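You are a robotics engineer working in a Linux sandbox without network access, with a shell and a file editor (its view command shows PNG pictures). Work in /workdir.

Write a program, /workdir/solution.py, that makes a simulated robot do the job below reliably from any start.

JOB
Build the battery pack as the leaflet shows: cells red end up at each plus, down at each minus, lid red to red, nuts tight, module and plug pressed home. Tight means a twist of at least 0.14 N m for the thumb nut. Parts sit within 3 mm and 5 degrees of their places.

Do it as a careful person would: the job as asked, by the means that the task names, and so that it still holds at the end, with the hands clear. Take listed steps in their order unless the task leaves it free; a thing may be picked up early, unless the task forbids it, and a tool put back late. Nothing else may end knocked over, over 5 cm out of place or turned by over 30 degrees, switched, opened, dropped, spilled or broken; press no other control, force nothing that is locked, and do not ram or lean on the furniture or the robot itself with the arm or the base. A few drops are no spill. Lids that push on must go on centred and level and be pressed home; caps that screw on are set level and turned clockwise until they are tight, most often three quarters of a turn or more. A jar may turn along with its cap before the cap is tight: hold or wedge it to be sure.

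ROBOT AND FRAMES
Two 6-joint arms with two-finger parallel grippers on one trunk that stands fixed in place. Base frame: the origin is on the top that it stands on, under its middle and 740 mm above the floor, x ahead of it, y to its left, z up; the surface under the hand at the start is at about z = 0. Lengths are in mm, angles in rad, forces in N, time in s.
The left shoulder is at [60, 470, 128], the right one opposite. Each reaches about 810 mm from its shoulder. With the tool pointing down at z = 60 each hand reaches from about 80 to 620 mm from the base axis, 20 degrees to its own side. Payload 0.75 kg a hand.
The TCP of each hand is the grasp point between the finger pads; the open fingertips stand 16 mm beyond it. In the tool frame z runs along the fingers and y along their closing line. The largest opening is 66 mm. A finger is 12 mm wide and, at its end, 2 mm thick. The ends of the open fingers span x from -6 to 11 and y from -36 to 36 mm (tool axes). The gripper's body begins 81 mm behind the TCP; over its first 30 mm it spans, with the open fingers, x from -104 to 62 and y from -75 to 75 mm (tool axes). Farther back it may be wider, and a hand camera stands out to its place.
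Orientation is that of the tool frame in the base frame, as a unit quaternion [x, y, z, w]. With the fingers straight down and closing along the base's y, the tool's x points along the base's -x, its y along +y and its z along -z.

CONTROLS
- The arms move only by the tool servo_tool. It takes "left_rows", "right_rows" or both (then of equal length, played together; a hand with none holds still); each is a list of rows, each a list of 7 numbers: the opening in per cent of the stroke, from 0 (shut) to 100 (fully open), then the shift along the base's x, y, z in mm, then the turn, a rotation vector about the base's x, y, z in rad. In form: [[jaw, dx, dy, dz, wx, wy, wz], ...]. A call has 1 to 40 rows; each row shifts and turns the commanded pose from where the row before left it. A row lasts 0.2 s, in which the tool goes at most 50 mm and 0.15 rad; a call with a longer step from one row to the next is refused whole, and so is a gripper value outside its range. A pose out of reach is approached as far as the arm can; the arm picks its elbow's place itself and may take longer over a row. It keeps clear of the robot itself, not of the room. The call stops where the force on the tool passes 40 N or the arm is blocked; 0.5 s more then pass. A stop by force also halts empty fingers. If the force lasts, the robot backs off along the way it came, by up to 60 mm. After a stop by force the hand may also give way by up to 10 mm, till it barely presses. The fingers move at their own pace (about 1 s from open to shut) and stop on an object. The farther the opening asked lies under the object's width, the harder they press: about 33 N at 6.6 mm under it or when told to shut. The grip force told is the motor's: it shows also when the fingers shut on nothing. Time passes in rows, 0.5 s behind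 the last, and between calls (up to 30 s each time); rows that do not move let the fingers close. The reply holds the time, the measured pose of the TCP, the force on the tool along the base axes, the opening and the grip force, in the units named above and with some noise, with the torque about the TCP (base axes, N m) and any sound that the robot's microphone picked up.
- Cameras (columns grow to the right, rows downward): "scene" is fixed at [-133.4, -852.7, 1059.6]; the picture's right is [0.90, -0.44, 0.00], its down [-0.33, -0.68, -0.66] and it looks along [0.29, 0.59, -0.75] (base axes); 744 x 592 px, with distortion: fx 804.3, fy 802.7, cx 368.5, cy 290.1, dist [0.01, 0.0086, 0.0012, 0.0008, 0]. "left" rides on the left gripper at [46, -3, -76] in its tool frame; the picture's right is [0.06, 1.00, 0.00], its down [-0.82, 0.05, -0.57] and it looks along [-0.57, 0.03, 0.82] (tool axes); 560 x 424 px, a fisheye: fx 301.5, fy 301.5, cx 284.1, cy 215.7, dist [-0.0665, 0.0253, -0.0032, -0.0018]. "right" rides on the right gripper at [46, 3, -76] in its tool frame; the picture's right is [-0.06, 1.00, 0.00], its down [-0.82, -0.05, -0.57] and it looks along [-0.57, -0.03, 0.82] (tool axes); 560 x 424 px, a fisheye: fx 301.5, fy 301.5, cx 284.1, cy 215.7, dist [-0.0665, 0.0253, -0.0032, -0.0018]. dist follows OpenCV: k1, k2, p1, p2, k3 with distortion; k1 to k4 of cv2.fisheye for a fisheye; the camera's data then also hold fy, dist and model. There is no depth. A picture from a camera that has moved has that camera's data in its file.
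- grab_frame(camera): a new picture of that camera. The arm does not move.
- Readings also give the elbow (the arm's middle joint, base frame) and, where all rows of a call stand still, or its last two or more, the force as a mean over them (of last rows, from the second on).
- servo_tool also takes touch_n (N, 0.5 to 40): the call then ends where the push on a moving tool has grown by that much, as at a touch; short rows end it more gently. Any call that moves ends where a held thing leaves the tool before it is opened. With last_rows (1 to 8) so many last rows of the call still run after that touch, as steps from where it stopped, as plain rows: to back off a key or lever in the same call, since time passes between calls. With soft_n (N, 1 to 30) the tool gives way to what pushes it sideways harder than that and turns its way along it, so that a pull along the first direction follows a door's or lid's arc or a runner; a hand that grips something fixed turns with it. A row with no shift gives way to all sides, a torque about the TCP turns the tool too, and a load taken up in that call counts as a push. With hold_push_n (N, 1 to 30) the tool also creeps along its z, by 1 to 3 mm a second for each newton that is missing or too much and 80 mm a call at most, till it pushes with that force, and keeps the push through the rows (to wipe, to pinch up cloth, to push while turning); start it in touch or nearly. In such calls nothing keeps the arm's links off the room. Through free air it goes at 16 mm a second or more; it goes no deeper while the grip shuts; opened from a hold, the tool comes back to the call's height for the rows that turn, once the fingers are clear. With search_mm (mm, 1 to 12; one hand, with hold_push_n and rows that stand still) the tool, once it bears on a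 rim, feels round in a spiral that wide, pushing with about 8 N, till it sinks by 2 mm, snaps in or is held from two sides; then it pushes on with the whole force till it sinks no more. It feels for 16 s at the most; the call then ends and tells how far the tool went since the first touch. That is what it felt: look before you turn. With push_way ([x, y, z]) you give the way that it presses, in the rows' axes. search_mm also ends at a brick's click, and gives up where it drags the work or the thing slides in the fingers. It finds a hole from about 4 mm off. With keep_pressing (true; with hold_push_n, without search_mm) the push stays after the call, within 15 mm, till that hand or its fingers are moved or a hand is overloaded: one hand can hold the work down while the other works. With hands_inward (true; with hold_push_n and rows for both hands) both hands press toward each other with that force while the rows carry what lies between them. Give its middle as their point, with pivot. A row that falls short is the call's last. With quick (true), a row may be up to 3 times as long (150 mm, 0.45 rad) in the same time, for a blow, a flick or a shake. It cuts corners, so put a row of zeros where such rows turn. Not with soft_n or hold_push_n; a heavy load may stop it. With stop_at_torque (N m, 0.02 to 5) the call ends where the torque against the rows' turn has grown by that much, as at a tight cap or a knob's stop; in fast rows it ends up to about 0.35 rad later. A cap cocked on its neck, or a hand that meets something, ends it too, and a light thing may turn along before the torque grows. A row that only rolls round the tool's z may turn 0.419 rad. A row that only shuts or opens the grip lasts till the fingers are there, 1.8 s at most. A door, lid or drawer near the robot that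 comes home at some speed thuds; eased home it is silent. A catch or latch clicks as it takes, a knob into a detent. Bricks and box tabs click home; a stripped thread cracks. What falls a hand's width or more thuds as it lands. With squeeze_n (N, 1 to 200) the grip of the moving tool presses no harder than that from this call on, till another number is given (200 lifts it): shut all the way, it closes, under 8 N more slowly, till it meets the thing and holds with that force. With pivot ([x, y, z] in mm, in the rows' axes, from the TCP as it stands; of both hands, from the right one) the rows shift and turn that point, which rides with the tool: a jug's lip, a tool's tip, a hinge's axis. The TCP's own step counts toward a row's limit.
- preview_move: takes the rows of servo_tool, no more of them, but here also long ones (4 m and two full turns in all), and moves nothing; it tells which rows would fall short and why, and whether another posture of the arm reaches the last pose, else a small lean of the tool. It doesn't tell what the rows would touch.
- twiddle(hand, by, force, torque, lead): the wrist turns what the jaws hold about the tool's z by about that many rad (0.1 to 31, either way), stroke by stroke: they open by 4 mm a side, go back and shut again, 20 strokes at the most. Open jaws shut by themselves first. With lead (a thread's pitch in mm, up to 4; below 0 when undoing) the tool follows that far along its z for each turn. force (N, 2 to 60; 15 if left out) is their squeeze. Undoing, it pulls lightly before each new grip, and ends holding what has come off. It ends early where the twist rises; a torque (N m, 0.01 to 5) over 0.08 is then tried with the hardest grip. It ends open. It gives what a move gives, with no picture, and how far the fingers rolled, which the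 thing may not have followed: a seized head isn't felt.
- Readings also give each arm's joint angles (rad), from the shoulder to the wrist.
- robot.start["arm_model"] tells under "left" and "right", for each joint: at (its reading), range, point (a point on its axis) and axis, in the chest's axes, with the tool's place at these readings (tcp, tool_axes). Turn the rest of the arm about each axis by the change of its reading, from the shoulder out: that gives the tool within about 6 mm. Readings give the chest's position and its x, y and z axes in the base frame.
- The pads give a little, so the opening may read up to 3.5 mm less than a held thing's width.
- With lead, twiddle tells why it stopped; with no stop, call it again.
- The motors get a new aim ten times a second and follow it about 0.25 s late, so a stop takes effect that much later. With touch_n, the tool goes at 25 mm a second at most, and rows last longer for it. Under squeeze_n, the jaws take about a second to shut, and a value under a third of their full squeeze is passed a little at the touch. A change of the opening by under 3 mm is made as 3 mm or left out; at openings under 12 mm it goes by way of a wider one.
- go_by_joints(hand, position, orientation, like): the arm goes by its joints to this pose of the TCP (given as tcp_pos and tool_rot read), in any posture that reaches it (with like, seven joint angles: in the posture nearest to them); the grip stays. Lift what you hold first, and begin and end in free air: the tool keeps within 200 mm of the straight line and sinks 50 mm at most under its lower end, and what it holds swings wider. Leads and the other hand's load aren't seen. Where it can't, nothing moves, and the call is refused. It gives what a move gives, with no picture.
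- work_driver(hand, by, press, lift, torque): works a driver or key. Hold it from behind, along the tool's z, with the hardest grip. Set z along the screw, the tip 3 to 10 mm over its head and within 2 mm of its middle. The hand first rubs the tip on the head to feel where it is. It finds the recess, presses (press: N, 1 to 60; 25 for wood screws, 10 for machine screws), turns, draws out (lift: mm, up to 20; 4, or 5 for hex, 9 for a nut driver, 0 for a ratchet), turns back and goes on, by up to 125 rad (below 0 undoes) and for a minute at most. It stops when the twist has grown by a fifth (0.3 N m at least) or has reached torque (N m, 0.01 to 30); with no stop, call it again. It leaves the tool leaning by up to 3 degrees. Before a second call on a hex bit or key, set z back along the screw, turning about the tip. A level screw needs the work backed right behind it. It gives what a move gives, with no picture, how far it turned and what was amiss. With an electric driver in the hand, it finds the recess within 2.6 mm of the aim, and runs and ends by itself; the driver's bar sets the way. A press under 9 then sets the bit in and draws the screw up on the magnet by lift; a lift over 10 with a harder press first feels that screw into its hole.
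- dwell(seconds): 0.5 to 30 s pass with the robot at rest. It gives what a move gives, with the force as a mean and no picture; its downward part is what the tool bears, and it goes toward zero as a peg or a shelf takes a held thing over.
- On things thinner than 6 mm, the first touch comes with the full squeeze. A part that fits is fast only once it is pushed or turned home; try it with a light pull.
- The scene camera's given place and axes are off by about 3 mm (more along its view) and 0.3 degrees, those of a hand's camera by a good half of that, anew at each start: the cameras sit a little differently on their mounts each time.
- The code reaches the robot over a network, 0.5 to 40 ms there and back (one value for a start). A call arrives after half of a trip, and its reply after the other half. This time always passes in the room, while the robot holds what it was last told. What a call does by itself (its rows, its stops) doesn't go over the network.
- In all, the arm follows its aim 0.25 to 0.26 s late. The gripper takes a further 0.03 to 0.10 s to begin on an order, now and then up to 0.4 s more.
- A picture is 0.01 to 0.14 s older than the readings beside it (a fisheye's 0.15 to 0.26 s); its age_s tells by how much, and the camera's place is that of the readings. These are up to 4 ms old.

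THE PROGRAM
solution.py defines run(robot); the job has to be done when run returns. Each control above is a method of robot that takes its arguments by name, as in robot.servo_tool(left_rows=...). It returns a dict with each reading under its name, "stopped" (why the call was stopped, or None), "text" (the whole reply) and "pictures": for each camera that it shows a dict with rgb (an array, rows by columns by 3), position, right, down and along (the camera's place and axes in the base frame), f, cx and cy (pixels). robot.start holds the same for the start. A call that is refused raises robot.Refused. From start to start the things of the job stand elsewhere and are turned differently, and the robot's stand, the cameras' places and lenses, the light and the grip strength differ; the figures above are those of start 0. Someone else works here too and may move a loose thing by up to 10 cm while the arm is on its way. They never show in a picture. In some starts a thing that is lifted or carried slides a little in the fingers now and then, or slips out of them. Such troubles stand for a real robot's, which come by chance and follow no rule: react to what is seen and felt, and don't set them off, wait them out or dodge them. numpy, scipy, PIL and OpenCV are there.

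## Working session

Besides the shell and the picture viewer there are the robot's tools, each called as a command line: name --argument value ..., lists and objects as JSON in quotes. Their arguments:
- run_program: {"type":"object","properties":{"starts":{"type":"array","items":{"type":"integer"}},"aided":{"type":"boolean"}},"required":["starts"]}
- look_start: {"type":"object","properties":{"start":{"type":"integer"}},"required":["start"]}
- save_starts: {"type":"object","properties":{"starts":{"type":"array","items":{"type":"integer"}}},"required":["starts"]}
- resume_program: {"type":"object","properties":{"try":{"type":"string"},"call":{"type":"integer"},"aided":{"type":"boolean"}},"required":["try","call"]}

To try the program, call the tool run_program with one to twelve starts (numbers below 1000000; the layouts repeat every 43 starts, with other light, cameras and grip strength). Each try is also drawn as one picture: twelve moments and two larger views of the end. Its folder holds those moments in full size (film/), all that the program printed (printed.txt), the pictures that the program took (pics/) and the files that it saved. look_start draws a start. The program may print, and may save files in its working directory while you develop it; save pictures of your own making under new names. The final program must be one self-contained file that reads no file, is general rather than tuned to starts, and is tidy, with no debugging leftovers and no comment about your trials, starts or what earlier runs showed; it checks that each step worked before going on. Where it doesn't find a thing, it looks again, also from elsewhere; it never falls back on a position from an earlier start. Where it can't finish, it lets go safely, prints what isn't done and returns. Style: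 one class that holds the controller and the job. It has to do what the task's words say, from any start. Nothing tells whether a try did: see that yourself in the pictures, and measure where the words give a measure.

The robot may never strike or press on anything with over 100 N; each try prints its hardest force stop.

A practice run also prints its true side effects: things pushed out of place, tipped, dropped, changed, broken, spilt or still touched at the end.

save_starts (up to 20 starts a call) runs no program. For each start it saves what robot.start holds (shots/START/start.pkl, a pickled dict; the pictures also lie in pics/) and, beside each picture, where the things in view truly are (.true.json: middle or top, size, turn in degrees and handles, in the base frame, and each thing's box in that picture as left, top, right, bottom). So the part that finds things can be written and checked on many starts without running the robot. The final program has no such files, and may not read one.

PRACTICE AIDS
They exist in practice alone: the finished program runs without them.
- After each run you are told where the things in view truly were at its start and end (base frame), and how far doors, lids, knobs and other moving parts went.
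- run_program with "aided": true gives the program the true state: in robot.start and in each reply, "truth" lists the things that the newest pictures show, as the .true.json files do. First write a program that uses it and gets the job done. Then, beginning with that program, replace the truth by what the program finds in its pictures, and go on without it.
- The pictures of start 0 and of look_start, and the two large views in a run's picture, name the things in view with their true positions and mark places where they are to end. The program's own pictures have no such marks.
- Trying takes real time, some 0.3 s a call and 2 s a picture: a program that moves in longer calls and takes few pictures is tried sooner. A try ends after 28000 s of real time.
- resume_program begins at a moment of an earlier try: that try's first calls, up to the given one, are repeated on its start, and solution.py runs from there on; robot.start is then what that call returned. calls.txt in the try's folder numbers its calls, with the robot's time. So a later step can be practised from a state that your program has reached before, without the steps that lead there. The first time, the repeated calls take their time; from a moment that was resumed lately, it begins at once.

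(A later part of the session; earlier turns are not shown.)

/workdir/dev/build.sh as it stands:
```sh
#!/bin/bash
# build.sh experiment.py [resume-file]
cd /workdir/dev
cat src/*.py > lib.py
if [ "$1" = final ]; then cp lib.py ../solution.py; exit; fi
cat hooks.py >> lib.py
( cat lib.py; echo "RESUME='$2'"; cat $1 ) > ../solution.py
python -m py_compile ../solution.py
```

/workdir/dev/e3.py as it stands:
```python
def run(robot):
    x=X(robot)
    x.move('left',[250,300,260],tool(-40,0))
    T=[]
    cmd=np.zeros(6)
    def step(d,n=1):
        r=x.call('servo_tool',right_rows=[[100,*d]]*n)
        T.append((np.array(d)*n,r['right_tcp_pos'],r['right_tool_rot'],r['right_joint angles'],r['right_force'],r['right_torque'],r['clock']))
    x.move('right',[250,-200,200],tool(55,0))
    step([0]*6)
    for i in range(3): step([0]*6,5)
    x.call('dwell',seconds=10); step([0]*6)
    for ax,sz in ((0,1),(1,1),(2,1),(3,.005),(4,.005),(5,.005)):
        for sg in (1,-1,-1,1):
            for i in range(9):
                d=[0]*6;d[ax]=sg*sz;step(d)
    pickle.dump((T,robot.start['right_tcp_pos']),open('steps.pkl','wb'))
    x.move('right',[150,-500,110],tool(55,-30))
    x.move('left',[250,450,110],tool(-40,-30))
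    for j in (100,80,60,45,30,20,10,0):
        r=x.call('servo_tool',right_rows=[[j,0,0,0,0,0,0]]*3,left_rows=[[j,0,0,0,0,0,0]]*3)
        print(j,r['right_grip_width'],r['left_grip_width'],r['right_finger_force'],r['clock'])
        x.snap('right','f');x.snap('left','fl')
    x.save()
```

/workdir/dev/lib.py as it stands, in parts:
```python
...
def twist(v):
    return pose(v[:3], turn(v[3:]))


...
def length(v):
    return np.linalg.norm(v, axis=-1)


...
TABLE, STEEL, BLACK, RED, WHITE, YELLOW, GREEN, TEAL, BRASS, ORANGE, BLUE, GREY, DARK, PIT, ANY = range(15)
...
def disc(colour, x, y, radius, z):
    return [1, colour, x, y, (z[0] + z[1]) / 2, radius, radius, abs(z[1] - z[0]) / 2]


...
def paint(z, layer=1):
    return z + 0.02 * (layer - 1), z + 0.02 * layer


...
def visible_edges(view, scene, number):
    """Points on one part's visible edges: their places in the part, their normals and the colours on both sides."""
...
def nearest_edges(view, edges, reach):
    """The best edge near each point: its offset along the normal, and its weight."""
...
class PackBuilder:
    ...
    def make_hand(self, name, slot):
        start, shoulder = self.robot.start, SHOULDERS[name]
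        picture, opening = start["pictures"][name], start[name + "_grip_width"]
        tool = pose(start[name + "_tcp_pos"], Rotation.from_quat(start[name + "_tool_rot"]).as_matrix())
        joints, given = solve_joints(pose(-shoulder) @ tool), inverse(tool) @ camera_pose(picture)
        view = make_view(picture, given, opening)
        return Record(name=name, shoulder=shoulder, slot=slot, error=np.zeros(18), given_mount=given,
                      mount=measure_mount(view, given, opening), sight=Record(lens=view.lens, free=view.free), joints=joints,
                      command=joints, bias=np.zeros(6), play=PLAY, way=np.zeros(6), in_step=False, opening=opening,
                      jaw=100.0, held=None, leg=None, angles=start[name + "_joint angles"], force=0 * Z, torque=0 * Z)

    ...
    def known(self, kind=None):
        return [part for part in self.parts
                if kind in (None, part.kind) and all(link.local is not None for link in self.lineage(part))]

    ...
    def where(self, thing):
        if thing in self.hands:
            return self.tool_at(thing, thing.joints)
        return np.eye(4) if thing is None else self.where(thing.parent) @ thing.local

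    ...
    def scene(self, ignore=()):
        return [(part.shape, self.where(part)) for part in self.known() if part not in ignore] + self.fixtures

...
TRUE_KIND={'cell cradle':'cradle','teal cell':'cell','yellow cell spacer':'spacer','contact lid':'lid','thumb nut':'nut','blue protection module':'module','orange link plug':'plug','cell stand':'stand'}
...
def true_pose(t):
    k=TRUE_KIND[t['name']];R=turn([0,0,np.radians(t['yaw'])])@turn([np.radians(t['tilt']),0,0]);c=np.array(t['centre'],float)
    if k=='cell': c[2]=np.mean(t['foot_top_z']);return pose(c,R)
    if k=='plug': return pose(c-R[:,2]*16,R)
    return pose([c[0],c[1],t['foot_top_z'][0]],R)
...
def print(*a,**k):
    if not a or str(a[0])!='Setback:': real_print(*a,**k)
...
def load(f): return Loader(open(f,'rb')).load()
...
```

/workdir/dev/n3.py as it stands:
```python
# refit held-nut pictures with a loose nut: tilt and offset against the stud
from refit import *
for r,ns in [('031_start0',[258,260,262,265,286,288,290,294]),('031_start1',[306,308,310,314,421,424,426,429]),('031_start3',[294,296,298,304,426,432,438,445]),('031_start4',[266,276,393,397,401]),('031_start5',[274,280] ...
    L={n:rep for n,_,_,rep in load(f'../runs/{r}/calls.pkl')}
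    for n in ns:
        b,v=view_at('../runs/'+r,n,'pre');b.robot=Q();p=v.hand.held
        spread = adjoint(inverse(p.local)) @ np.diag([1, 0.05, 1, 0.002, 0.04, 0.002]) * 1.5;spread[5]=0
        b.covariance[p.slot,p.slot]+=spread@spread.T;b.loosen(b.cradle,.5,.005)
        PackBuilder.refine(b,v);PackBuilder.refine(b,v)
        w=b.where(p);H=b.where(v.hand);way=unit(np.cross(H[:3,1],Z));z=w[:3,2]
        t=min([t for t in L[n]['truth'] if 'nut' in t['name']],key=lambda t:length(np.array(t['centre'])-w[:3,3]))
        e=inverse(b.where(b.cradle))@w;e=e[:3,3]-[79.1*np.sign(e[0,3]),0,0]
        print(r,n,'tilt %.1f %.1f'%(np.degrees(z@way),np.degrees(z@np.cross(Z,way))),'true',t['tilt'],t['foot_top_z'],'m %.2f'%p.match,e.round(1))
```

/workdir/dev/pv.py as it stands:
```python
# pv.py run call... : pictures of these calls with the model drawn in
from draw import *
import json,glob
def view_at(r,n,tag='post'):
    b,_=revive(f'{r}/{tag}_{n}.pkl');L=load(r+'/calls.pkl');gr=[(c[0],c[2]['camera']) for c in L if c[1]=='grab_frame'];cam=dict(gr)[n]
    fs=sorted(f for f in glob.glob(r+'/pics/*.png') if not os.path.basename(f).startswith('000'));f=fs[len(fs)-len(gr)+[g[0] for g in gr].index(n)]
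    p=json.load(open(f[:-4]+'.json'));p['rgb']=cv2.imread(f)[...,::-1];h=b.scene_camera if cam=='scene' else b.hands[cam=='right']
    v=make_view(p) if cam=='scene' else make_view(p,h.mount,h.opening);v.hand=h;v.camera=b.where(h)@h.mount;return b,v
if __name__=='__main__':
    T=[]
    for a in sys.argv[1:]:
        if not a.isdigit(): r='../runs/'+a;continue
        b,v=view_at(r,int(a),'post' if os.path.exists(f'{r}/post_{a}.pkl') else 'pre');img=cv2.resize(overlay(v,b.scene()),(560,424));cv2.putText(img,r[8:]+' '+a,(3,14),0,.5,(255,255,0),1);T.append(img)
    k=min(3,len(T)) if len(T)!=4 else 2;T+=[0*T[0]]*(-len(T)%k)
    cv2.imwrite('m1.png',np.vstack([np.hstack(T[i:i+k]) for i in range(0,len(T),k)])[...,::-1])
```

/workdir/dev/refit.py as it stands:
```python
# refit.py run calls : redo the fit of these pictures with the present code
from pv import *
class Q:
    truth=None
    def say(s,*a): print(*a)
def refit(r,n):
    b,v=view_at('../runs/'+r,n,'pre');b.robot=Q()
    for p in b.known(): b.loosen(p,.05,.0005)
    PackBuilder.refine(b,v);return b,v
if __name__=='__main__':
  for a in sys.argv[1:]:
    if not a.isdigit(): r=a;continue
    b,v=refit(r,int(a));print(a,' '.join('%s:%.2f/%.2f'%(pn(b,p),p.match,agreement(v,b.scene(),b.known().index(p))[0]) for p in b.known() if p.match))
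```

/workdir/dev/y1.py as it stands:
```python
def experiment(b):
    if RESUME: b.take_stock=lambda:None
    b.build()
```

```bash
cd /workdir/dev; export OMP_NUM_THREADS=1; cat > ed.py <<'EOF'
import glob
def sub(f,a,b):
    f=(glob.glob(f'/workdir/dev/src/{f}*') or [f])[0]
    s=open(f).read();assert s.count(a)==1,(f,a,s.count(a));open(f,'w').write(s.replace(a,b))
EOF
python - <<'EOF'
from ed import sub
sub('20_parts',"nut=[disc(BRASS, 0, 0, 9.85, (6.9, 16)), disc(BRASS, 0, 0, 6.7, (0, 6.9)), disc(ANY, 0, 0, 2.6, paint(16))],",
"nut=[disc(BRASS, 0, 0, 6.7, (0, 6.9)), disc(BRASS, 0, 0, 10.07, (6.9, 15.4)), disc(BRASS, 0, 0, 9.4, (15.4, 16)),\n         disc(ANY, 0, 0, 2.6, paint(16))],")
EOF
./build.sh y1.py; python n3.py
```

```text
031_start0 258 tilt -0.1 -0.5 true 1 [35.0, 51.0] m 1.00 [ 32.2 161.7  34.8]
031_start0 260 tilt -0.9 0.1 true 2 [124.0, 141.0] m 0.90 [ -0.2  -0.2 124.9]
031_start0 262 tilt -0.1 -0.3 true 3 [98.0, 116.0] m 0.60 [ -1.6  -2.3 100.3]
031_start0 265 tilt -1.8 0.3 true 6 [90.0, 108.0] m 0.67 [-1.5 -0.8 91.4]
031_start0 286 tilt -0.3 -0.2 true 1 [35.0, 51.0] m 0.98 [-33.7 118.   34.5]
031_start0 288 tilt -0.8 -0.1 true 2 [125.0, 141.0] m 0.74 [ -2.4   0.2 125.2]
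031_start0 290 tilt -0.2 0.2 true 3 [98.0, 115.0] m 0.55 [ 1.  -0.3 98.9]
031_start0 294 tilt -3.6 -0.4 true 6 [90.0, 108.0] m 0.52 [-2.3 -0.9 91.5]
031_start1 306 tilt 0.1 0.7 true 1 [34.0, 51.0] m 0.98 [-88.7 -20.4  34. ]
031_start1 308 tilt -0.2 0.4 true 0 [122.0, 139.0] m 0.90 [ -1.6   1.6 123.8]
031_start1 310 tilt -0.6 0.1 true 0 [98.0, 115.0] m 0.51 [ -0.1  -1.  100.2]
031_start1 314 tilt -0.3 0.2 true 0 [90.0, 106.0] m 0.78 [ 0.4  0.6 91.5]
031_start1 421 tilt 0.8 0.1 true 0 [40.0, 56.0] m 0.93 [-10.6  78.6  41. ]
031_start1 424 tilt 0.0 -0.9 true 0 [122.0, 139.0] m 0.84 [ -0.2  -0.4 124.8]
031_start1 426 tilt -0.2 -0.3 true 1 [98.0, 115.0] m 0.83 [  0.1   0.8 100.8]
031_start1 429 tilt -0.1 0.0 true 0 [90.0, 106.0] m 1.00 [-0.6  0.9 92.2]
031_start3 294 tilt 0.2 -0.1 true 0 [40.0, 56.0] m 1.00 [ 39.7 188.3  40.3]
031_start3 296 tilt 0.1 0.1 true 0 [121.0, 137.0] m 1.00 [  0.4  -0.2 123. ]
031_start3 298 tilt 2.1 -0.2 true 0 [98.0, 114.0] m 0.81 [ -0.4  -1.  100.2]
031_start3 304 tilt -0.4 -0.3 true 0 [90.0, 106.0] m 0.80 [ 0.3  0.9 91.4]
031_start3 426 tilt 0.5 -0.4 true 1 [98.0, 114.0] m 0.93 [  1.3  -1.5 100.4]
031_start3 432 tilt 2.4 -0.3 true 3 [96.0, 114.0] m 0.98 [ 0.3 -0.8 99.8]
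031_start3 438 tilt 1.4 -0.1 true 0 [90.0, 106.0] m 1.00 [-0.   1.2 92.6]
031_start3 445 tilt 0.5 0.0 true 0 [90.0, 106.0] m 1.00 [-0.1  1.1 92.4]
031_start4 266 tilt 2.2 0.2 true 3 [96.0, 113.0] m 0.71 [-1.9  0.3 98.8]
031_start4 276 tilt 0.1 -0.1 true 0 [90.0, 106.0] m 0.77 [-0.2  0.2 91. ]
031_start4 393 tilt 0.0 0.3 true 2 [37.0, 54.0] m 0.98 [38.2 75.  37.9]
031_start4 397 tilt -0.2 -0.0 true 2 [99.0, 116.0] m 0.71 [ -0.4   0.9 100.2]
031_start4 401 tilt -0.3 -0.0 true 0 [90.0, 106.0] m 0.86 [ 0.3  0.2 90.8]
031_start5 274 tilt 1.0 0.1 true 2 [99.0, 116.0] m 0.79 [ -1.1   0.3 101.2]
031_start5 280 tilt -1.8 0.1 true 2 [90.0, 107.0] m 0.80 [ 1.7  0.8 92.6]
031_start6 310 tilt -0.8 -0.0 true 1 [98.0, 114.0] m 1.00 [ 1.7  1.  99.5]
031_start6 315 tilt -1.4 -0.3 true 1 [90.0, 107.0] m 0.82 [ 1.6  3.1 92.3]
031_start6 349 tilt -1.4 -0.1 true 1 [99.0, 116.0] m 0.93 [  1.6   2.4 100.8]
031_start6 353 tilt -0.3 -0.0 true 0 [90.0, 106.0] m 0.64 [-0.8 -0.5 91.5]
```

```bash
cd /workdir/dev; export OMP_NUM_THREADS=1; cat > n4.py <<'EOF'
from refit import *
for r,ns in [('031_start1',[308,314,320,323,424,429,435,438]),('031_start3',[296,304,310,313,445,451,454]),('031_start4',[276,282,286,401,407,410]),('031_start6',[353,359,362])]:
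    L={n:rep for n,_,_,rep in load(f'../runs/{r}/calls.pkl')}
    for n in ns:
        n=min((k for k in range(n-3,n+4) if os.path.exists(f'../runs/{r}/post_{k}.pkl')),key=lambda k:abs(k-n))
        b,v=view_at('../runs/'+r,n);b.robot=Q();out=[]
        for p in [b.cradle,b.parts[8],b.lid,*b.known('nut')]:
            w=b.where(p);T=[t for t in L[n]['truth'] if TRUE_KIND.get(t['name'])==p.kind and length(np.array(t['centre'])-w[:3,3])<60]
            if T and (p.kind!='nut' or w[2,3]>50): out.append('%s %.1f (%s)'%(p.kind,w[2,3],T[0]['foot_top_z'][0]))
        # camera height over each part, fitted alone and freely but level
        for p in [b.cradle,b.lid]:
            w=b.where(p);scene=b.scene();i=b.known().index(p)
            for reach in (3,2,2,2):
                scene[i]=(p.shape,w);e=visible_edges(v,scene,i)
                if len(e.point)<10: break
                o,g=nearest_edges(v,e,reach);S=e.slope[:,[0,1,2,5]];d=np.zeros(4)
                for _ in range(5):
                    ww=g/(1+((o-S@d)/.6)**2);d=np.linalg.solve(S.T*ww@S+np.diag([.01,.01,.01,10]),S.T*ww@o)
                w=w@twist(np.r_[d[:3],0,0,d[3]])
            out.append('free %s %.1f n%d'%(p.kind,w[2,3],len(e.point)))
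        print(r[4:],n,'held' if v.hand.held else '    ','cam %.0f'%v.camera[2,3],*out,sep=' | ')
EOF
python n4.py
```

```text
start1 | 308 | held | cam 221 | cradle -0.0 (0.0) | spacer 63.5 (63.0) | lid 76.7 (75.0) | nut 123.9 (122.0) | free cradle -1.7 n249 | free lid 76.7 n641
start1 | 314 | held | cam 183 | cradle -0.0 (0.0) | spacer 63.5 (63.0) | lid 76.7 (75.0) | nut 91.9 (90.0) | free cradle -0.4 n364 | free lid 76.8 n688
start1 | 318 |      | cam 221 | cradle -0.0 (0.0) | spacer 63.5 (63.0) | lid 76.7 (75.0) | nut 93.0 (90.0) | free cradle -1.5 n307 | free lid 77.2 n607
start1 | 322 |      | cam 225 | cradle -0.0 (0.0) | spacer 63.5 (63.0) | lid 76.5 (75.0) | nut 91.8 (90.0) | free cradle -0.6 n239 | free lid 75.9 n446
start1 | 424 | held | cam 220 | cradle -0.1 (0.0) | spacer 63.5 (63.0) | lid 75.9 (75.0) | nut 84.6 (85.0) | nut 124.8 (122.0) | free cradle 0.7 n672 | free lid 75.2 n560
start1 | 429 | held | cam 183 | cradle -0.1 (0.0) | spacer 63.5 (63.0) | lid 75.9 (75.0) | nut 84.6 (85.0) | nut 92.3 (90.0) | free cradle 0.3 n821 | free lid 74.8 n356
start1 | 433 |      | cam 222 | cradle -0.1 (0.0) | spacer 63.5 (63.0) | lid 75.9 (75.0) | nut 84.8 (85.0) | nut 93.0 (90.0) | free cradle 0.5 n761 | free lid 75.2 n528
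start1 | 437 |      | cam 225 | cradle -0.1 (0.0) | spacer 63.5 (63.0) | lid 75.9 (75.0) | nut 84.8 (85.0) | nut 91.7 (90.0) | free cradle 0.1 n369 | free lid 76.4 n407
start3 | 296 | held | cam 218 | cradle -0.1 (0.0) | spacer 63.2 (63.0) | lid 76.5 (75.0) | nut 123.0 (121.0) | free cradle -2.5 n419 | free lid 76.6 n772
start3 | 304 | held | cam 183 | cradle -0.1 (0.0) | spacer 63.2 (63.0) | lid 76.4 (75.0) | nut 91.4 (90.0) | free cradle -1.5 n405 | free lid 76.3 n726
start3 | 308 |      | cam 220 | cradle -0.1 (0.0) | spacer 63.2 (63.0) | lid 76.3 (75.0) | nut 92.5 (90.0) | free cradle -2.3 n338 | free lid 76.4 n648
start3 | 313 |      | cam 227 | cradle -0.1 (0.0) | spacer 63.2 (63.0) | lid 76.1 (75.0) | nut 93.0 (90.0) | free cradle -0.1 n696 | free lid 75.8 n791
start3 | 445 | held | cam 180 | cradle -0.1 (0.0) | spacer 63.2 (63.0) | lid 75.7 (75.0) | nut 92.2 (90.0) | nut 85.9 (85.0) | free cradle 0.5 n631 | free lid 75.1 n609
start3 | 449 |      | cam 227 | cradle -0.1 (0.0) | spacer 63.2 (63.0) | lid 75.7 (75.0) | nut 93.0 (90.0) | nut 85.9 (85.0) | free cradle 0.2 n344 | free lid 75.2 n608
start3 | 453 |      | cam 221 | cradle -0.1 (0.0) | spacer 63.2 (63.0) | lid 75.7 (75.0) | nut 91.7 (90.0) | nut 85.9 (85.0) | free cradle -0.1 n373 | free lid 75.0 n523
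start4 | 276 | held | cam 200 | cradle -0.0 (0.0) | spacer 63.5 (63.0) | lid 75.7 (75.0) | nut 92.4 (90.0) | free cradle -0.0 n430 | free lid 75.6 n472
start4 | 280 |      | cam 244 | cradle -0.0 (0.0) | spacer 63.5 (63.0) | lid 75.7 (75.0) | nut 91.7 (90.0) | free cradle -0.2 n366 | free lid 76.0 n440
start4 | 286 |      | cam 230 | cradle -0.0 (0.0) | spacer 63.5 (63.0) | lid 75.9 (75.0) | nut 90.8 (90.0) | free cradle -1.0 n321 | free lid 77.1 n367
start4 | 401 | held | cam 187 | cradle -0.0 (0.0) | spacer 63.5 (63.0) | lid 76.1 (75.0) | nut 91.1 (90.0) | nut 86.9 (85.0) | free cradle -0.3 n502 | free lid 76.2 n139
start4 | 405 |      | cam 226 | cradle -0.0 (0.0) | spacer 63.5 (63.0) | lid 76.1 (75.0) | nut 91.6 (90.0) | nut 86.9 (85.0) | free cradle -0.6 n268 | free lid 76.7 n129
start4 | 409 |      | cam 226 | cradle -0.0 (0.0) | spacer 63.6 (63.0) | lid 76.0 (75.0) | nut 90.5 (90.0) | nut 86.9 (85.0) | free cradle 0.4 n494 | free lid 75.4 n705
start6 | 353 | held | cam 193 | cradle 0.0 (0.0) | spacer 63.4 (63.0) | lid 75.9 (75.0) | nut 91.1 (90.0) | free cradle -0.3 n624 | free lid 75.9 n212
start6 | 357 |      | cam 231 | cradle 0.0 (0.0) | spacer 63.4 (63.0) | lid 75.9 (75.0) | nut 90.1 (90.0) | free cradle -0.1 n334 | free lid 77.3 n252
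start6 | 361 |      | cam 227 | cradle 0.0 (0.0) | spacer 63.4 (63.0) | lid 75.9 (75.0) | nut 90.7 (90.0) | free cradle -1.0 n290 | free lid 76.8 n332
```

```bash
cd /workdir/runs; for s in 1 3 4; do echo "== $s"; sed -n '/checkpoint press in the module/,$p' 031_start$s/log.txt | grep -v " fit \| seen \| spot " | cut -c1-150; done
```

```text
== 1
556 == checkpoint press in the module
560 == checkpoint press in the module
560   choose mo12 left -1.0 2.21 [350.   0.   0.]
567   nudge [-0.7  0.2 -0.5] F [1. 1. 6.] w 21.4
568   set_jaw F [1. 0. 5.] w 11.8
576   nudge [ 0.6 -1.3  2.9] F [ 1. -2.  8.] w 11.8
577   lower True [1.4 1.2]
578   nudge [-0.3  0.5  0.3] F [-4.  6.  0.] w 11.8
581   release mo12 [-0.15  0.59  0.01 -0.    0.   -0.17]
581 == checkpoint press in the module
581   choose mo12 right -1.0 0.42 direct
589   nudge [-0.1 -0.  -0.1] F [ 1. -1.  2.] w 21.1
590   set_jaw F [0. 1. 5.] w 11.8
598   nudge [ 0.   0.5 -0.2] F [ 0. -0.  2.] w 11.8
599   nudge [ 0.1 -0.4  1.5] F [-1.  0.  6.] w 11.8
600    push 10 [ 221.05 -103.44   93.55] F [-1.  0.  6.] w 11.8
601    push 15 [ 221.18 -103.66   91.82] F [2. 0. 8.] w 11.8
602 ! servo_tool ['heard: snap'] None
602    push 15 [ 220.65 -103.72   87.51] F [2. 5. 7.] w 11.8
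603    push 0 [ 220.75 -103.62   87.21] F [ 2.  2. 16.] w 11.8
604   press True [0.4 0.4] 1
605   nudge [0. 0. 0.] F [2. 0. 3.] w 11.8
608   release mo12 [ 0.51 -0.31  0.57 -1.08 -0.96  0.21]
608 == checkpoint press in the plug
611 == checkpoint press in the plug
611   choose pl13 right -0.57 1.65 direct
618   nudge [0.2 0.4 1.2] F [-2. -3.  8.] w 30.1
619   set_jaw F [-0. -1.  6.] w 17.9
628   nudge [0.4 0.4 2.6] F [ 0. -4.  5.] w 17.9
629    push 10 [ 164.06 -102.97   94.51] F [ 0. -4.  5.] w 17.9
630    push 15 [ 163.06 -103.52   94.37] F [-0.  2.  8.] w 17.9
631    push 20 [ 162.84 -103.89   92.05] F [1. 6. 9.] w 17.9
632 ! servo_tool ['heard: snap'] None
632    push 15 [ 162.68 -104.24   87.88] F [ 1.  7. 11.] w 17.9
633    push 0 [ 162.72 -103.71   87.61] F [-1. -1. 14.] w 17.9
634   press True [0.5 1.1] 2
635   nudge [0.  0.3 0. ] F [ 0. -2. -2.] w 17.9
638   release pl13 [-0.1   0.29  0.59 -0.71  0.58  0.03]
== 3
690 == checkpoint press in the module
693 == checkpoint press in the module
693   choose mo12 left -1.0 0.44 direct
696 SETBACK the module is not where it was
699 == checkpoint press in the module
702 == checkpoint press in the module
702   choose mo12 left -1.0 0.45 direct
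709   nudge [ 1.2  0.  -0.6] F [0. 1. 2.] w 21.4
710   set_jaw F [1. 1. 2.] w 11.9
718   nudge [-0.1  0.9  0.5] F [-2.  6. -2.] w 11.9
719   nudge [-0.2  0.6  1. ] F [-2.  6. -1.] w 11.9
720   nudge [ 0.2 -0.5  2.3] F [-0.  1.  4.] w 11.9
721    push 10 [206.3   -5.65  94.27] F [-0.  1.  4.] w 11.9
722    push 15 [206.34  -6.1   91.49] F [-1.  2.  7.] w 11.9
723 ! servo_tool ['heard: snap'] None
723    push 15 [206.42  -6.05  87.35] F [-0.  2. 10.] w 11.9
724    push 0 [206.43  -6.04  87.27] F [ 1. -1. 18.] w 11.9
725   press True [0.7 0.3] 1
726   nudge [0. 0. 0.] F [-0.  0.  0.] w 11.9
729   release mo12 [ 0.04  0.35  0.88  0.72 -1.48 -0.03]
729 == checkpoint press in the plug
733 == checkpoint press in the plug
733   choose pl13 right -0.31 4.49 [ 297.75 -109.16    5.7 ]
740   nudge [ 0.7 -0.6  0.5] F [0. 1. 2.] w 31.0
741   set_jaw F [ 0. -0.  5.] w 17.8
748   nudge [-1.2  0.1  2. ] F [-0. -1.  5.] w 17.8
749   lower True [2.1 0.2]
750   nudge [ 0.8 -0.4 -0.2] F [0. 1. 6.] w 17.8
753   release pl13 [-1.45  0.   -0.58 -0.   -0.12  0.  ]
753 == checkpoint press in the plug
753   choose pl13 right -0.57 1.35 direct
760   nudge [-0.3  0.   0.2] F [-0. -1.  2.] w 31.0
761   set_jaw F [-1. -2.  2.] w 17.8
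770   nudge [-0.9 -0.   0.1] F [-1.  1.  1.] w 17.8
771   nudge [-0.8 -0.2 -0.1] F [0. 1. 2.] w 17.8
772   nudge [-0.3  0.5  2.9] F [-1. -4.  5.] w 17.8
773    push 10 [149.89 -17.78  94.35] F [-1. -4.  5.] w 17.8
774    push 15 [150.53 -18.43  93.4 ] F [-0.  4.  8.] w 17.8
775    push 20 [151.02 -18.08  91.17] F [ 0.  6. 11.] w 17.8
776 ! servo_tool ['heard: snap'] None
776    push 15 [151.24 -18.86  86.85] F [-1.  6. 12.] w 17.8
777    push 0 [151.2  -18.37  86.51] F [ 0.  6. 11.] w 17.8
778   press True [1.2 0.4] 2
779   nudge [-0.1 -0.6  0.2] F [ 1.  4. -4.] w 17.8
782   release pl13 [ 0.21 -0.15 -0.12  0.39  0.1   0.14]
== 4
539 == checkpoint press in the module
542 == checkpoint press in the module
542   choose mo12 left -1.0 0.45 direct
549   nudge [ 0.1 -0.2  1.1] F [0. 0. 2.] w 21.6
550   set_jaw F [ 3. -1.  2.] w 11.8
559   nudge [0.3 0.1 1.1] F [-1.  2.  0.] w 11.8
560   nudge [ 0.7 -1.7  2.9] F [-1. -1.  7.] w 11.8
561    push 10 [258.91  49.32  94.82] F [-1. -1.  7.] w 11.8
562    push 15 [259.56  49.54  93.55] F [ 0. -0. 11.] w 11.8
563    push 20 [259.56  49.75  93.25] F [-1.  2. 14.] w 11.8
564 ! servo_tool ['heard: snap'] None
564    push 15 [259.67  50.25  87.14] F [ 1. -2. 11.] w 11.8
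565    push 0 [259.51  50.14  87.05] F [-2.  3. 12.] w 11.8
566   press True [0.9 0.6] 1
567   nudge [-0.  -0.1  0. ] F [-3.  7. -4.] w 11.8
570   release mo12 [-0.36 -0.2   0.27 -0.76  0.6   0.39]
570 == checkpoint press in the plug
574 == checkpoint press in the plug
574   choose pl13 right 0.57 3.96 [375.23 -66.     5.7 ]
582   nudge [-1.1 -0.6 -1. ] F [ 0. -0.  4.] w 30.8
583   set_jaw F [-0. -2.  4.] w 17.9
590   nudge [1.2 0.3 2.1] F [-0. -2.  6.] w 17.9
591   lower True [2.4 0.6]
592   nudge [-0.9 -0.8 -0.9] F [-1. -1.  3.] w 17.9
595   release pl13 [-1.5   0.    0.92 -0.   -0.2  -0.  ]
595 == checkpoint press in the plug
595   choose pl13 left -0.57 1.31 direct
603   nudge [ 1.  -0.1  2.2] F [ 1. -1.  0.] w 30.8
604   nudge [ 0.3 -0.6  1.3] F [ 0. -0.  2.] w 30.8
605   set_jaw F [1. 0. 4.] w 17.9
614   nudge [ 1.  -0.4 -0.5] F [ 1. -0.  1.] w 17.9
615   nudge [ 0.3 -0.3 -0.8] F [-0.  1.  1.] w 17.9
616   nudge [ 0.6 -1.6  1.9] F [-1.  0.  7.] w 17.9
617    push 10 [256.91  -8.02  93.34] F [-1.  0.  7.] w 17.9
618    push 15 [257.12  -9.07  93.36] F [-1.  2. 14.] w 17.9
619    push 20 [257.09  -8.87  93.59] F [-2.  7. 19.] w 17.9
620 ! servo_tool ['heard: snap'] None
620    push 15 [257.13  -8.81  86.75] F [-1.  1. 18.] w 17.9
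621    push 0 [257.18  -8.86  86.78] F [-3.  6. 19.] w 17.9
622   press True [1.1 0.4] 2
623   nudge [ 0.  -0.1 -0. ] F [-1.  6.  1.] w 17.9
626   release pl13 [-0.09  0.03  0.21  0.78 -0.14 -0.11]
```

```bash
cd /workdir/runs; awk '$1>=545 && $1<=690' 031_start3/log.txt | grep -v " fit \| seen \| spot \|push\|nudge" | cut -c1-170 | head -120
```

```text
545   roll 0.20 T 0.25 F [ 1. -1.  5.] w 19.1 [(93.0, -51.0), (93.0, -52.0)]
548 == checkpoint pull thumb nut 1 tight again
562   set_jaw F [ 2. -6. -0.] w 19.1
563   roll 0.20 T 0.03 F [ 0. -3.  1.] w 18.8 [(93.0, -51.0), (93.0, -52.0)]
564   roll 0.20 T 0.04 F [-0. -5.  2.] w 18.2 [(93.0, -51.0), (93.0, -52.0)]
565   roll 0.20 T 0.12 F [ 1. -5.  1.] w 16.5 [(93.0, -51.0), (93.0, -52.0)]
566   roll 0.20 T -0.04 F [-3. -1.  1.] w 13.5 [(93.0, -51.0), (93.0, -52.0)]
567   roll 0.20 T 0.03 F [-2. -2.  4.] w 10.6 [(93.0, -51.0), (93.0, -52.0)]
568 ! servo_tool [] stopped in row 5 (left hand): the held thing left the tool; the commanded pose is now the measured one
568 SETBACK the left arm was stopped: stopped in row 5 (left hand): the held thing left the tool; the commanded pose is now the measured one
571 ! go_by_joints [] None
571 == checkpoint pull thumb nut 1 tight again
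583   set_jaw F [-1.  4.  1.] w 19.1
584   roll 0.20 T 0.10 F [-1.  2.  2.] w 18.8 [(93.0, -51.0), (93.0, -52.0)]
585   roll 0.20 T 0.11 F [-1.  0.  3.] w 18.2 [(93.0, -51.0), (93.0, -52.0)]
586   roll 0.20 T 0.11 F [-1. -0.  5.] w 16.5 [(93.0, -51.0), (93.0, -52.0)]
587   roll 0.20 T -0.03 F [-4.  1.  8.] w 13.9 [(93.0, -52.0), (93.0, -52.0)]
588   roll 0.20 T 0.01 F [-4.  4.  6.] w 10.9 [(93.0, -52.0), (93.0, -52.0)]
589   roll 0.20 T -0.00 F [-5.  4.  8.] w 7.9 [(94.0, -52.0), (94.0, -52.0)]
590   roll 0.20 T 0.07 F [-3.  1. 12.] w 3.0 [(95.0, -52.0), (95.0, -52.0)]
591 ! servo_tool [] stopped in row 4 (left hand): the held thing left the tool; the commanded pose is now the measured one
591 SETBACK the left arm was stopped: stopped in row 4 (left hand): the held thing left the tool; the commanded pose is now the measured one
594 ! go_by_joints [] None
594 == checkpoint pull thumb nut 1 tight again
606   set_jaw F [ 1. -4.  4.] w 19.1
607   roll 0.20 T 0.13 F [ 1. -3. 10.] w 18.8 [(93.0, -52.0), (93.0, -52.0)]
608   roll 0.20 T 0.15 F [-1. -1.  6.] w 18.2 [(93.0, -52.0), (93.0, -52.0)]
609   roll 0.20 T 0.08 F [-2. -2. 10.] w 16.2 [(93.0, -52.0), (93.0, -52.0)]
614   set_jaw F [-3.  2. -1.] w 19.1
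615   roll 0.20 T 0.15 F [ 0. -3.  4.] w 18.5 [(93.0, -52.0), (93.0, -52.0)]
616 ! servo_tool [] stopped in row 5 (left hand): the held thing left the tool; the commanded pose is now the measured one
616 SETBACK the left arm was stopped: stopped in row 5 (left hand): the held thing left the tool; the commanded pose is now the measured one
619 ! go_by_joints [] None
619 == checkpoint pull thumb nut 1 tight again
630   set_jaw F [ 1. -2. -0.] w 19.5
631   roll 0.20 T 0.13 F [ 0. -2.  4.] w 19.1 [(93.0, -52.0), (93.0, -52.0)]
632   roll 0.20 T 0.22 F [ 1. -3.  4.] w 19.1 [(93.0, -52.0), (93.0, -52.0)]
633   roll 0.20 T 0.12 F [-2.  3.  7.] w 18.2 [(93.0, -53.0), (93.0, -52.0)]
639   set_jaw F [ 3. -7.  0.] w 19.5
640   roll 0.20 T 0.18 F [ 0. -4.  6.] w 18.8 [(93.0, -53.0), (93.0, -52.0)]
641   roll 0.20 T 0.14 F [-2.  0.  5.] w 18.2 [(93.0, -53.0), (93.0, -52.0)]
646   set_jaw F [ 2. -6.  2.] w 19.1
647   roll 0.20 T 0.13 F [-1. -2. -1.] w 18.5 [(93.0, -53.0), (93.0, -52.0)]
648   roll 0.20 T -0.00 F [ 0. -3.  1.] w 17.5 [(93.0, -53.0), (93.0, -52.0)]
649   roll 0.20 T 0.11 F [-0. -2.  0.] w 15.8 [(93.0, -53.0), (93.0, -52.0)]
650   roll 0.20 T 0.14 F [-2. -4.  3.] w 11.6 [(93.0, -53.0), (93.0, -52.0)]
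651 ! servo_tool [] stopped in row 4 (left hand): the held thing left the tool; the commanded pose is now the measured one
651 SETBACK the left arm was stopped: stopped in row 4 (left hand): the held thing left the tool; the commanded pose is now the measured one
654 ! go_by_joints [] None
654 == checkpoint pull thumb nut 1 tight again
665   set_jaw F [-0.  1.  0.] w 19.1
666   roll 0.20 T 0.15 F [-2.  1.  4.] w 18.8 [(93.0, -53.0), (93.0, -52.0)]
667   roll 0.20 T 0.23 F [-1. -2.  9.] w 18.5 [(93.0, -54.0), (93.0, -52.0)]
675   set_jaw F [ 2. -5. -0.] w 19.1
676   roll 0.20 T 0.22 F [ 1. -6.  4.] w 19.1 [(93.0, -54.0), (93.0, -52.0)]
677   roll 0.20 T 0.14 F [ 2. -6.  8.] w 18.5 [(93.0, -54.0), (93.0, -52.0)]
685   set_jaw F [ 1. -0. -1.] w 19.1
686   roll 0.20 T 0.23 F [ 1. -4.  6.] w 18.5 [(93.0, -54.0), (93.0, -51.0)]
687   roll 0.20 T -0.01 F [-1. -0.  6.] w 17.2 [(93.0, -54.0), (93.0, -51.0)]
690 == checkpoint press in the module
```

```bash
cd /workdir/dev; export OMP_NUM_THREADS=1; cat > nt.py <<'EOF'
# nt.py runs: twist reading, opening and true yaw of the turned nut against the cradle in the short strokes
from lib import *
import glob,re
for r in sorted(sum([glob.glob('../runs/'+a+'*') for a in sys.argv[1:]],[])):
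    L={n:(name,k,rep) for n,name,k,rep in load(r+'/calls.pkl')};out=[];last=None
    for l in open(r+'/log.txt'):
        if 'checkpoint' in l and 'tight' in l: out.append('\n '+l.split('checkpoint')[1].strip()+':');last=None
        if 'set_jaw' in l and out and out[-1]!='|' : out.append('|')
        m=re.match(r'(\d+)   roll (\S+) T (\S+) .* w (\S+)',l)
        if m and float(m[2])<.25:
            n=int(m[1]);name,k,rep=L[n];h='left' if 'left_rows' in k else 'right';T=rep.get('truth') or []
            nu=[t for t in T if 'nut' in t['name']];cr=[t for t in T if 'cradle' in t['name']]
            y=None
            if nu and cr:
                t=min(nu,key=lambda t:length(np.array(t['centre'])-rep[h+'_tcp_pos']));y=(t['yaw']-cr[0]['yaw'])%360
            d='' if y is None or last is None else '%d'%(-((y-last+180)%360-180));last=y
            if d in('10','11','12','13') and float(m[3])<.12: 
                continue
            out.append('%s°/%s/%s'%(d,m[3].replace('0.','.'),m[4]))
    print(r[8:],*out)
EOF
python nt.py 031 026
```

```text
Traceback (most recent call last):
  File "/workdir/dev/nt.py", line 2, in <module>
    from lib import *
  File "/workdir/dev/lib.py", line 11, in <module>
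    from scipy.linalg import block_diag
  File "scipy/linalg/_cythonized_array_utils.pyx", line 11, in init scipy.linalg._cythonized_array_utils
  File "/workdir/dev/nt.py", line 4, in <module>
    for r in sorted(sum([glob.glob('../runs/'+a+'*') for a in sys.argv[1:]],[])):
                                                              ^^^
NameError: name 'sys' is not defined. Did you forget to import 'sys'?
```

```bash
cd /workdir/dev; export OMP_NUM_THREADS=1; mv nt.py strokes.py; rm -rf __pycache__; python strokes.py 031 026
```

```text
026_start0
026_start21 °/.06/18.7 | 12°/.14/19.4 9°/.17/19.4 2°/.12/19.1 | 10°/.19/19.1 7°/.31/19.1 | 0°/.08/19.1 1°/.33/19.1 1°/.16/19.4 | 17°/.07/18.7 | 11°/.14/19.4 9°/.21/19.4 1°/.13/18.7 | 2°/.13/19.4 1°/.17/18.7 9°/.25/18.7 | 0°/.13/19.1 2°/.26/19.1 4°/.28/19.1 |
026_start4 °/.05/19.3 | 12°/.12/19.3 11°/.19/19.0 11°/.17/19.3 | 0°/.11/19.3 3°/.17/19.3 4°/.22/19.6 0°/.10/19.3 | 0°/.23/19.3 1°/.16/18.8 | 35°/.04/18.8 | 5°/.07/19.0 11°/.12/19.0 11°/.14/19.0 11°/.17/19.0 10°/.17/19.0 | 1°/.09/18.8 0°/.08/18.2 0°/-.00/16.5 7°/.28/16.0 7°/.15/15.1 | 0°/.15/18.8 0°/-.04/17.4 0°/.19/16.5 9°/.35/16.5 |
026_start7 °/.06/19.7 | 12°/.12/19.2 10°/.13/19.2 10°/.21/19.4 6°/.17/19.7 | 0°/.13/19.2 2°/.24/19.4 1°/.15/19.4 | 1°/.24/19.4 1°/.13/19.4
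031_start0 
 tighten thumb nut 1:
031_start1 
 tighten thumb nut 1: | °/.08/18.9 11°/.16/18.9 9°/.16/18.9 9°/.21/18.9 8°/.23/19.2 | 6°/.25/19.2 0°/.17/19.5 | 0°/.28/18.9 1°/.13/19.2 | 
 tighten thumb nut 2: | °/.06/19.2 11°/.13/19.2 11°/.14/18.9 11°/.18/18.9 11°/.16/19.2 | 0°/.15/18.9 5°/.28/18.9 | 1°/.14/18.9 6°/.19/18.9 0°/.13/18.2 
 pull thumb nut 1 tight again: | °/.10/19.2 1°/.25/18.9 0°/.30/19.2 | 0°/-.04/19.2 0°/.21/18.9 1°/.07/18.9 | 0°/.28/18.9 0°/.14/19.2 |
031_start10
031_start3 
 tighten thumb nut 1: | °/.09/19.1 11°/.12/19.1 11°/.18/19.1 9°/.23/19.1 | 0°/.17/19.1 7°/.23/19.1 | 0°/.14/19.1 5°/.24/19.1 0°/.12/19.1 | 
 tighten thumb nut 2: | °/.05/19.1 11°/.12/19.1 11°/.13/19.1 11°/.18/19.1 12°/.18/19.1 | 4°/.22/19.1 10°/.18/19.1 | 0°/.08/19.1 0°/.22/19.1 3°/.25/19.1 
 pull thumb nut 1 tight again: | °/.03/18.8 0°/.04/18.2 0°/.12/16.5 0°/-.04/13.5 0°/.03/10.6 
 pull thumb nut 1 tight again: | °/.10/18.8 0°/.11/18.2 0°/.11/16.5 1°/-.03/13.9 0°/.01/10.9 0°/-.00/7.9 0°/.07/3.0 
 pull thumb nut 1 tight again: | °/.13/18.8 0°/.15/18.2 0°/.08/16.2 | 0°/.15/18.5 
 pull thumb nut 1 tight again: | °/.13/19.1 0°/.22/19.1 1°/.12/18.2 | 0°/.18/18.8 0°/.14/18.2 | 0°/.13/18.5 0°/-.00/17.5 0°/.11/15.8 0°/.14/11.6 
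 pull thumb nut 1 tight again: | °/.15/18.8 1°/.23/18.5 | 0°/.22/19.1 0°/.14/18.5 | 0°/.23/18.5 0°/-.01/17.2 |
031_start4 
 tighten thumb nut 1: | °/.07/19.6 12°/.17/19.3 8°/.19/19.6 | 0°/.11/19.3 1°/.17/19.0 8°/.25/19.0 | 1°/.18/19.6 0°/.16/19.3 | 
 tighten thumb nut 2: | °/.05/19.3 11°/.19/19.3 8°/.25/19.3 | 0°/.05/19.3 3°/.18/19.3 5°/.20/19.6 | 0°/.17/19.0 1°/.13/18.8 
 pull thumb nut 1 tight again: | °/.22/19.0 3°/.28/19.3 | 0°/.14/19.0 0°/.19/18.5 | 0°/.07/19.3 1°/.26/19.0 0°/.12/19.3 |
031_start5
031_start6 
 tighten thumb nut 1: | °/.03/18.9 11°/.14/19.2 12°/.18/19.2 9°/.18/19.2 | 9°/.18/19.2 8°/.26/19.2 | 2°/.22/19.2 0°/.13/19.6 |
031_start7
```

```bash
cd /workdir/runs; tail -42 031_start7/log.txt | cut -c1-170 | grep -v "^    \|^  File" | head -24; echo; awk '$1>=262 && $1<=280' 031_start10/log.txt | cut -c1-170;  awk '$1>=183 && $1<=196' 031_start0/log.txt | cut -c1-170; awk '$1>=218 && $1<=226' 031_start1/log.txt | cut -c1-170; tail -22 031_start7/log.txt | grep File
```

```text
176   choose sp8 left -0.97 0.58 direct
177 SETBACK no clear way for the left arm
177 Traceback (most recent call last):
<run_path>.NoWay: no clear way for the left arm

During handling of the above exception, another exception occurred:

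Traceback (most recent call last):
<run_path>.Impasse: repeated: no clear way for the left arm


263    fit l 0.2mm 0.06deg cr0:0.98 sp8:1.00 li9:0.56 0.2s
263   seen cr0 0.98 0.93 6537
263   seen li9 0.56 0.83 18492
263   release li9 [-0.23  0.13  1.22  0.26  0.78  0.29]
263 == checkpoint set on thumb nut 1
267    fit r 0.2mm 0.19deg nu11:1.00 pl13:0.92 0.1s
267   spot r nu10 True 1.00 [ 326. -222.    0.] [-0.  1. -0.]
267    fit r 0.2mm 0.02deg nu10:1.00 nu11:1.00 pl13:0.92 0.1s
267 == checkpoint set on thumb nut 1
269    fit r 0.2mm 0.14deg st1:0.85 nu10:0.91 pl13:0.90 0.1s
269   spot r nu11 True 1.00 [ 325. -119.    0.] [-1.  1. -0.]
269    fit r 0.2mm 0.02deg st1:0.90 nu10:0.93 nu11:1.00 pl13:0.92 0.1s
269 == checkpoint set on thumb nut 1
269   choose nu11 left -0.87 0.54 direct
273    fit l 0.0mm 0.02deg pl13:1.00 0.1s
273   seen nu11 0.00 0.04 1784 NOT [ -0. -48.  -0.]
273   spot l nu11 True 0.98 [ 324. -157.    0.] [  0. -10.  -0.]
273    fit l 0.2mm 0.04deg nu11:0.65 pl13:1.00 0.1s
273 SETBACK the nut is not where it was
274 == checkpoint set on thumb nut 1
277    fit r 0.5mm 0.20deg cr0:0.76 sp8:0.98 li9:0.81 nu10:1.00 mo12:0.17 0.1s
277   spot r nu11 True 1.00 [ 324. -169.    0.] [-0.  1. -0.]
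277    fit r 0.4mm 0.04deg cr0:0.76 sp8:0.98 li9:0.81 nu10:1.00 nu11:1.00 mo12:0.17 0.1s
277 == checkpoint set on thumb nut 1
277   choose nu11 left -0.87 0.94 direct
279 SETBACK no clear way for the left arm
279 == checkpoint set on thumb nut 1
279   choose nu11 left -0.87 0.94 direct
280 SETBACK no clear way for the left arm
280 == checkpoint set on thumb nut 1
280   choose nu11 left -0.87 0.94 direct
183   set_jaw F [-2. -0.  5.] w 29.0
185    fit r 0.3mm 0.11deg cr0:0.33 ce6:0.83 ce7:0.29 sp8:0.74 0.1s
185   seen sp8 0.74 0.94 16037
188    fit r 0.9mm 0.19deg cr0:0.72 st1:0.77 ce4:0.60 ce5:0.80 ce6:0.88 ce7:0.62 sp8:0.72 li9:0.80 0.2s
188   seen sp8 0.72 0.95 15775
188   seen cr0 0.72 0.92 2430
190    fit r 0.3mm 0.09deg cr0:0.13 st1:0.95 sp8:0.74 li9:0.81 0.2s
190   seen sp8 0.74 0.94 15703
190   seen cr0 0.13 0.25 331 NOT [ 4. -4. -1.]
190   spot r cr0 False 0.28
190    fit r 0.2mm 0.03deg st1:0.95 sp8:0.76 li9:0.83 0.1s
190 SETBACK the cradle is not where it was
193   spot s cr0 True 0.75 [ 185. -116.    0.] [ 4. -2. -0.]
193    fit s 1.8mm 0.10deg cr0:0.41 st1:0.58 ce2:0.80 ce3:0.55 ce4:0.56 ce5:0.92 ce6:0.63 ce7:0.50 sp8:0.34 li9:0.61 nu10:1.00 mo12:0.44 0.2s
193 == checkpoint put on the spacer
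196    fit l 1.3mm 0.14deg st1:0.44 sp8:0.63 li9:0.63 nu10:0.88 pl13:0.85 0.1s
196   spot l cr0 True 0.96 [ 185. -116.    0.] [ 4. -2. -0.]
196    fit l 0.7mm 0.10deg cr0:0.61 st1:0.52 ce2:0.51 ce3:0.64 ce4:0.66 ce5:0.49 ce6:0.95 ce7:0.55 sp8:0.06 li9:0.64 nu10:0.88 pl13:0.85 0.2s
196 == checkpoint put on the spacer
196   choose sp8 right -1.0 0.09 direct
218    fit r 0.2mm 0.12deg cr0:0.51 ce3:1.00 ce5:0.57 ce7:0.69 sp8:0.78 li9:0.50 nu10:0.90 0.3s
218   seen sp8 0.78 0.96 15979
220    fit r 0.4mm 0.19deg cr0:0.86 st1:0.93 ce3:0.58 ce5:0.91 ce6:0.70 ce7:0.67 sp8:0.81 li9:0.63 0.2s
220   seen sp8 0.81 0.96 16069
220   seen cr0 0.86 0.96 2302
222    fit r 0.2mm 0.05deg cr0:0.88 st1:0.97 sp8:0.80 li9:0.72 nu11:1.00 0.1s
222   seen sp8 0.80 0.95 16042
222   seen cr0 0.88 0.12 589 NOT [ 2.  0. -0.]
222   spot r cr0 False 0.25
222    fit r 0.1mm 0.01deg st1:0.97 sp8:0.81 li9:0.73 nu11:1.00 0.1s
222 SETBACK the cradle is not where it was
225   spot s cr0 True 0.98 [ 197. -103.    0.] [ 2.  3. -0.]
225    fit s 0.6mm 0.05deg cr0:0.58 st1:0.85 ce6:0.77 sp8:0.69 li9:0.61 nu10:1.00 nu11:1.00 mo12:0.56 pl13:0.89 0.2s
225 == checkpoint put on the spacer
  File "solution.py", line 1248, in route
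  File "solution.py", line 1854, in run
  File "solution.py", line 1861, in experiment
  File "solution.py", line 1754, in build
  File "solution.py", line 1813, in recover
```

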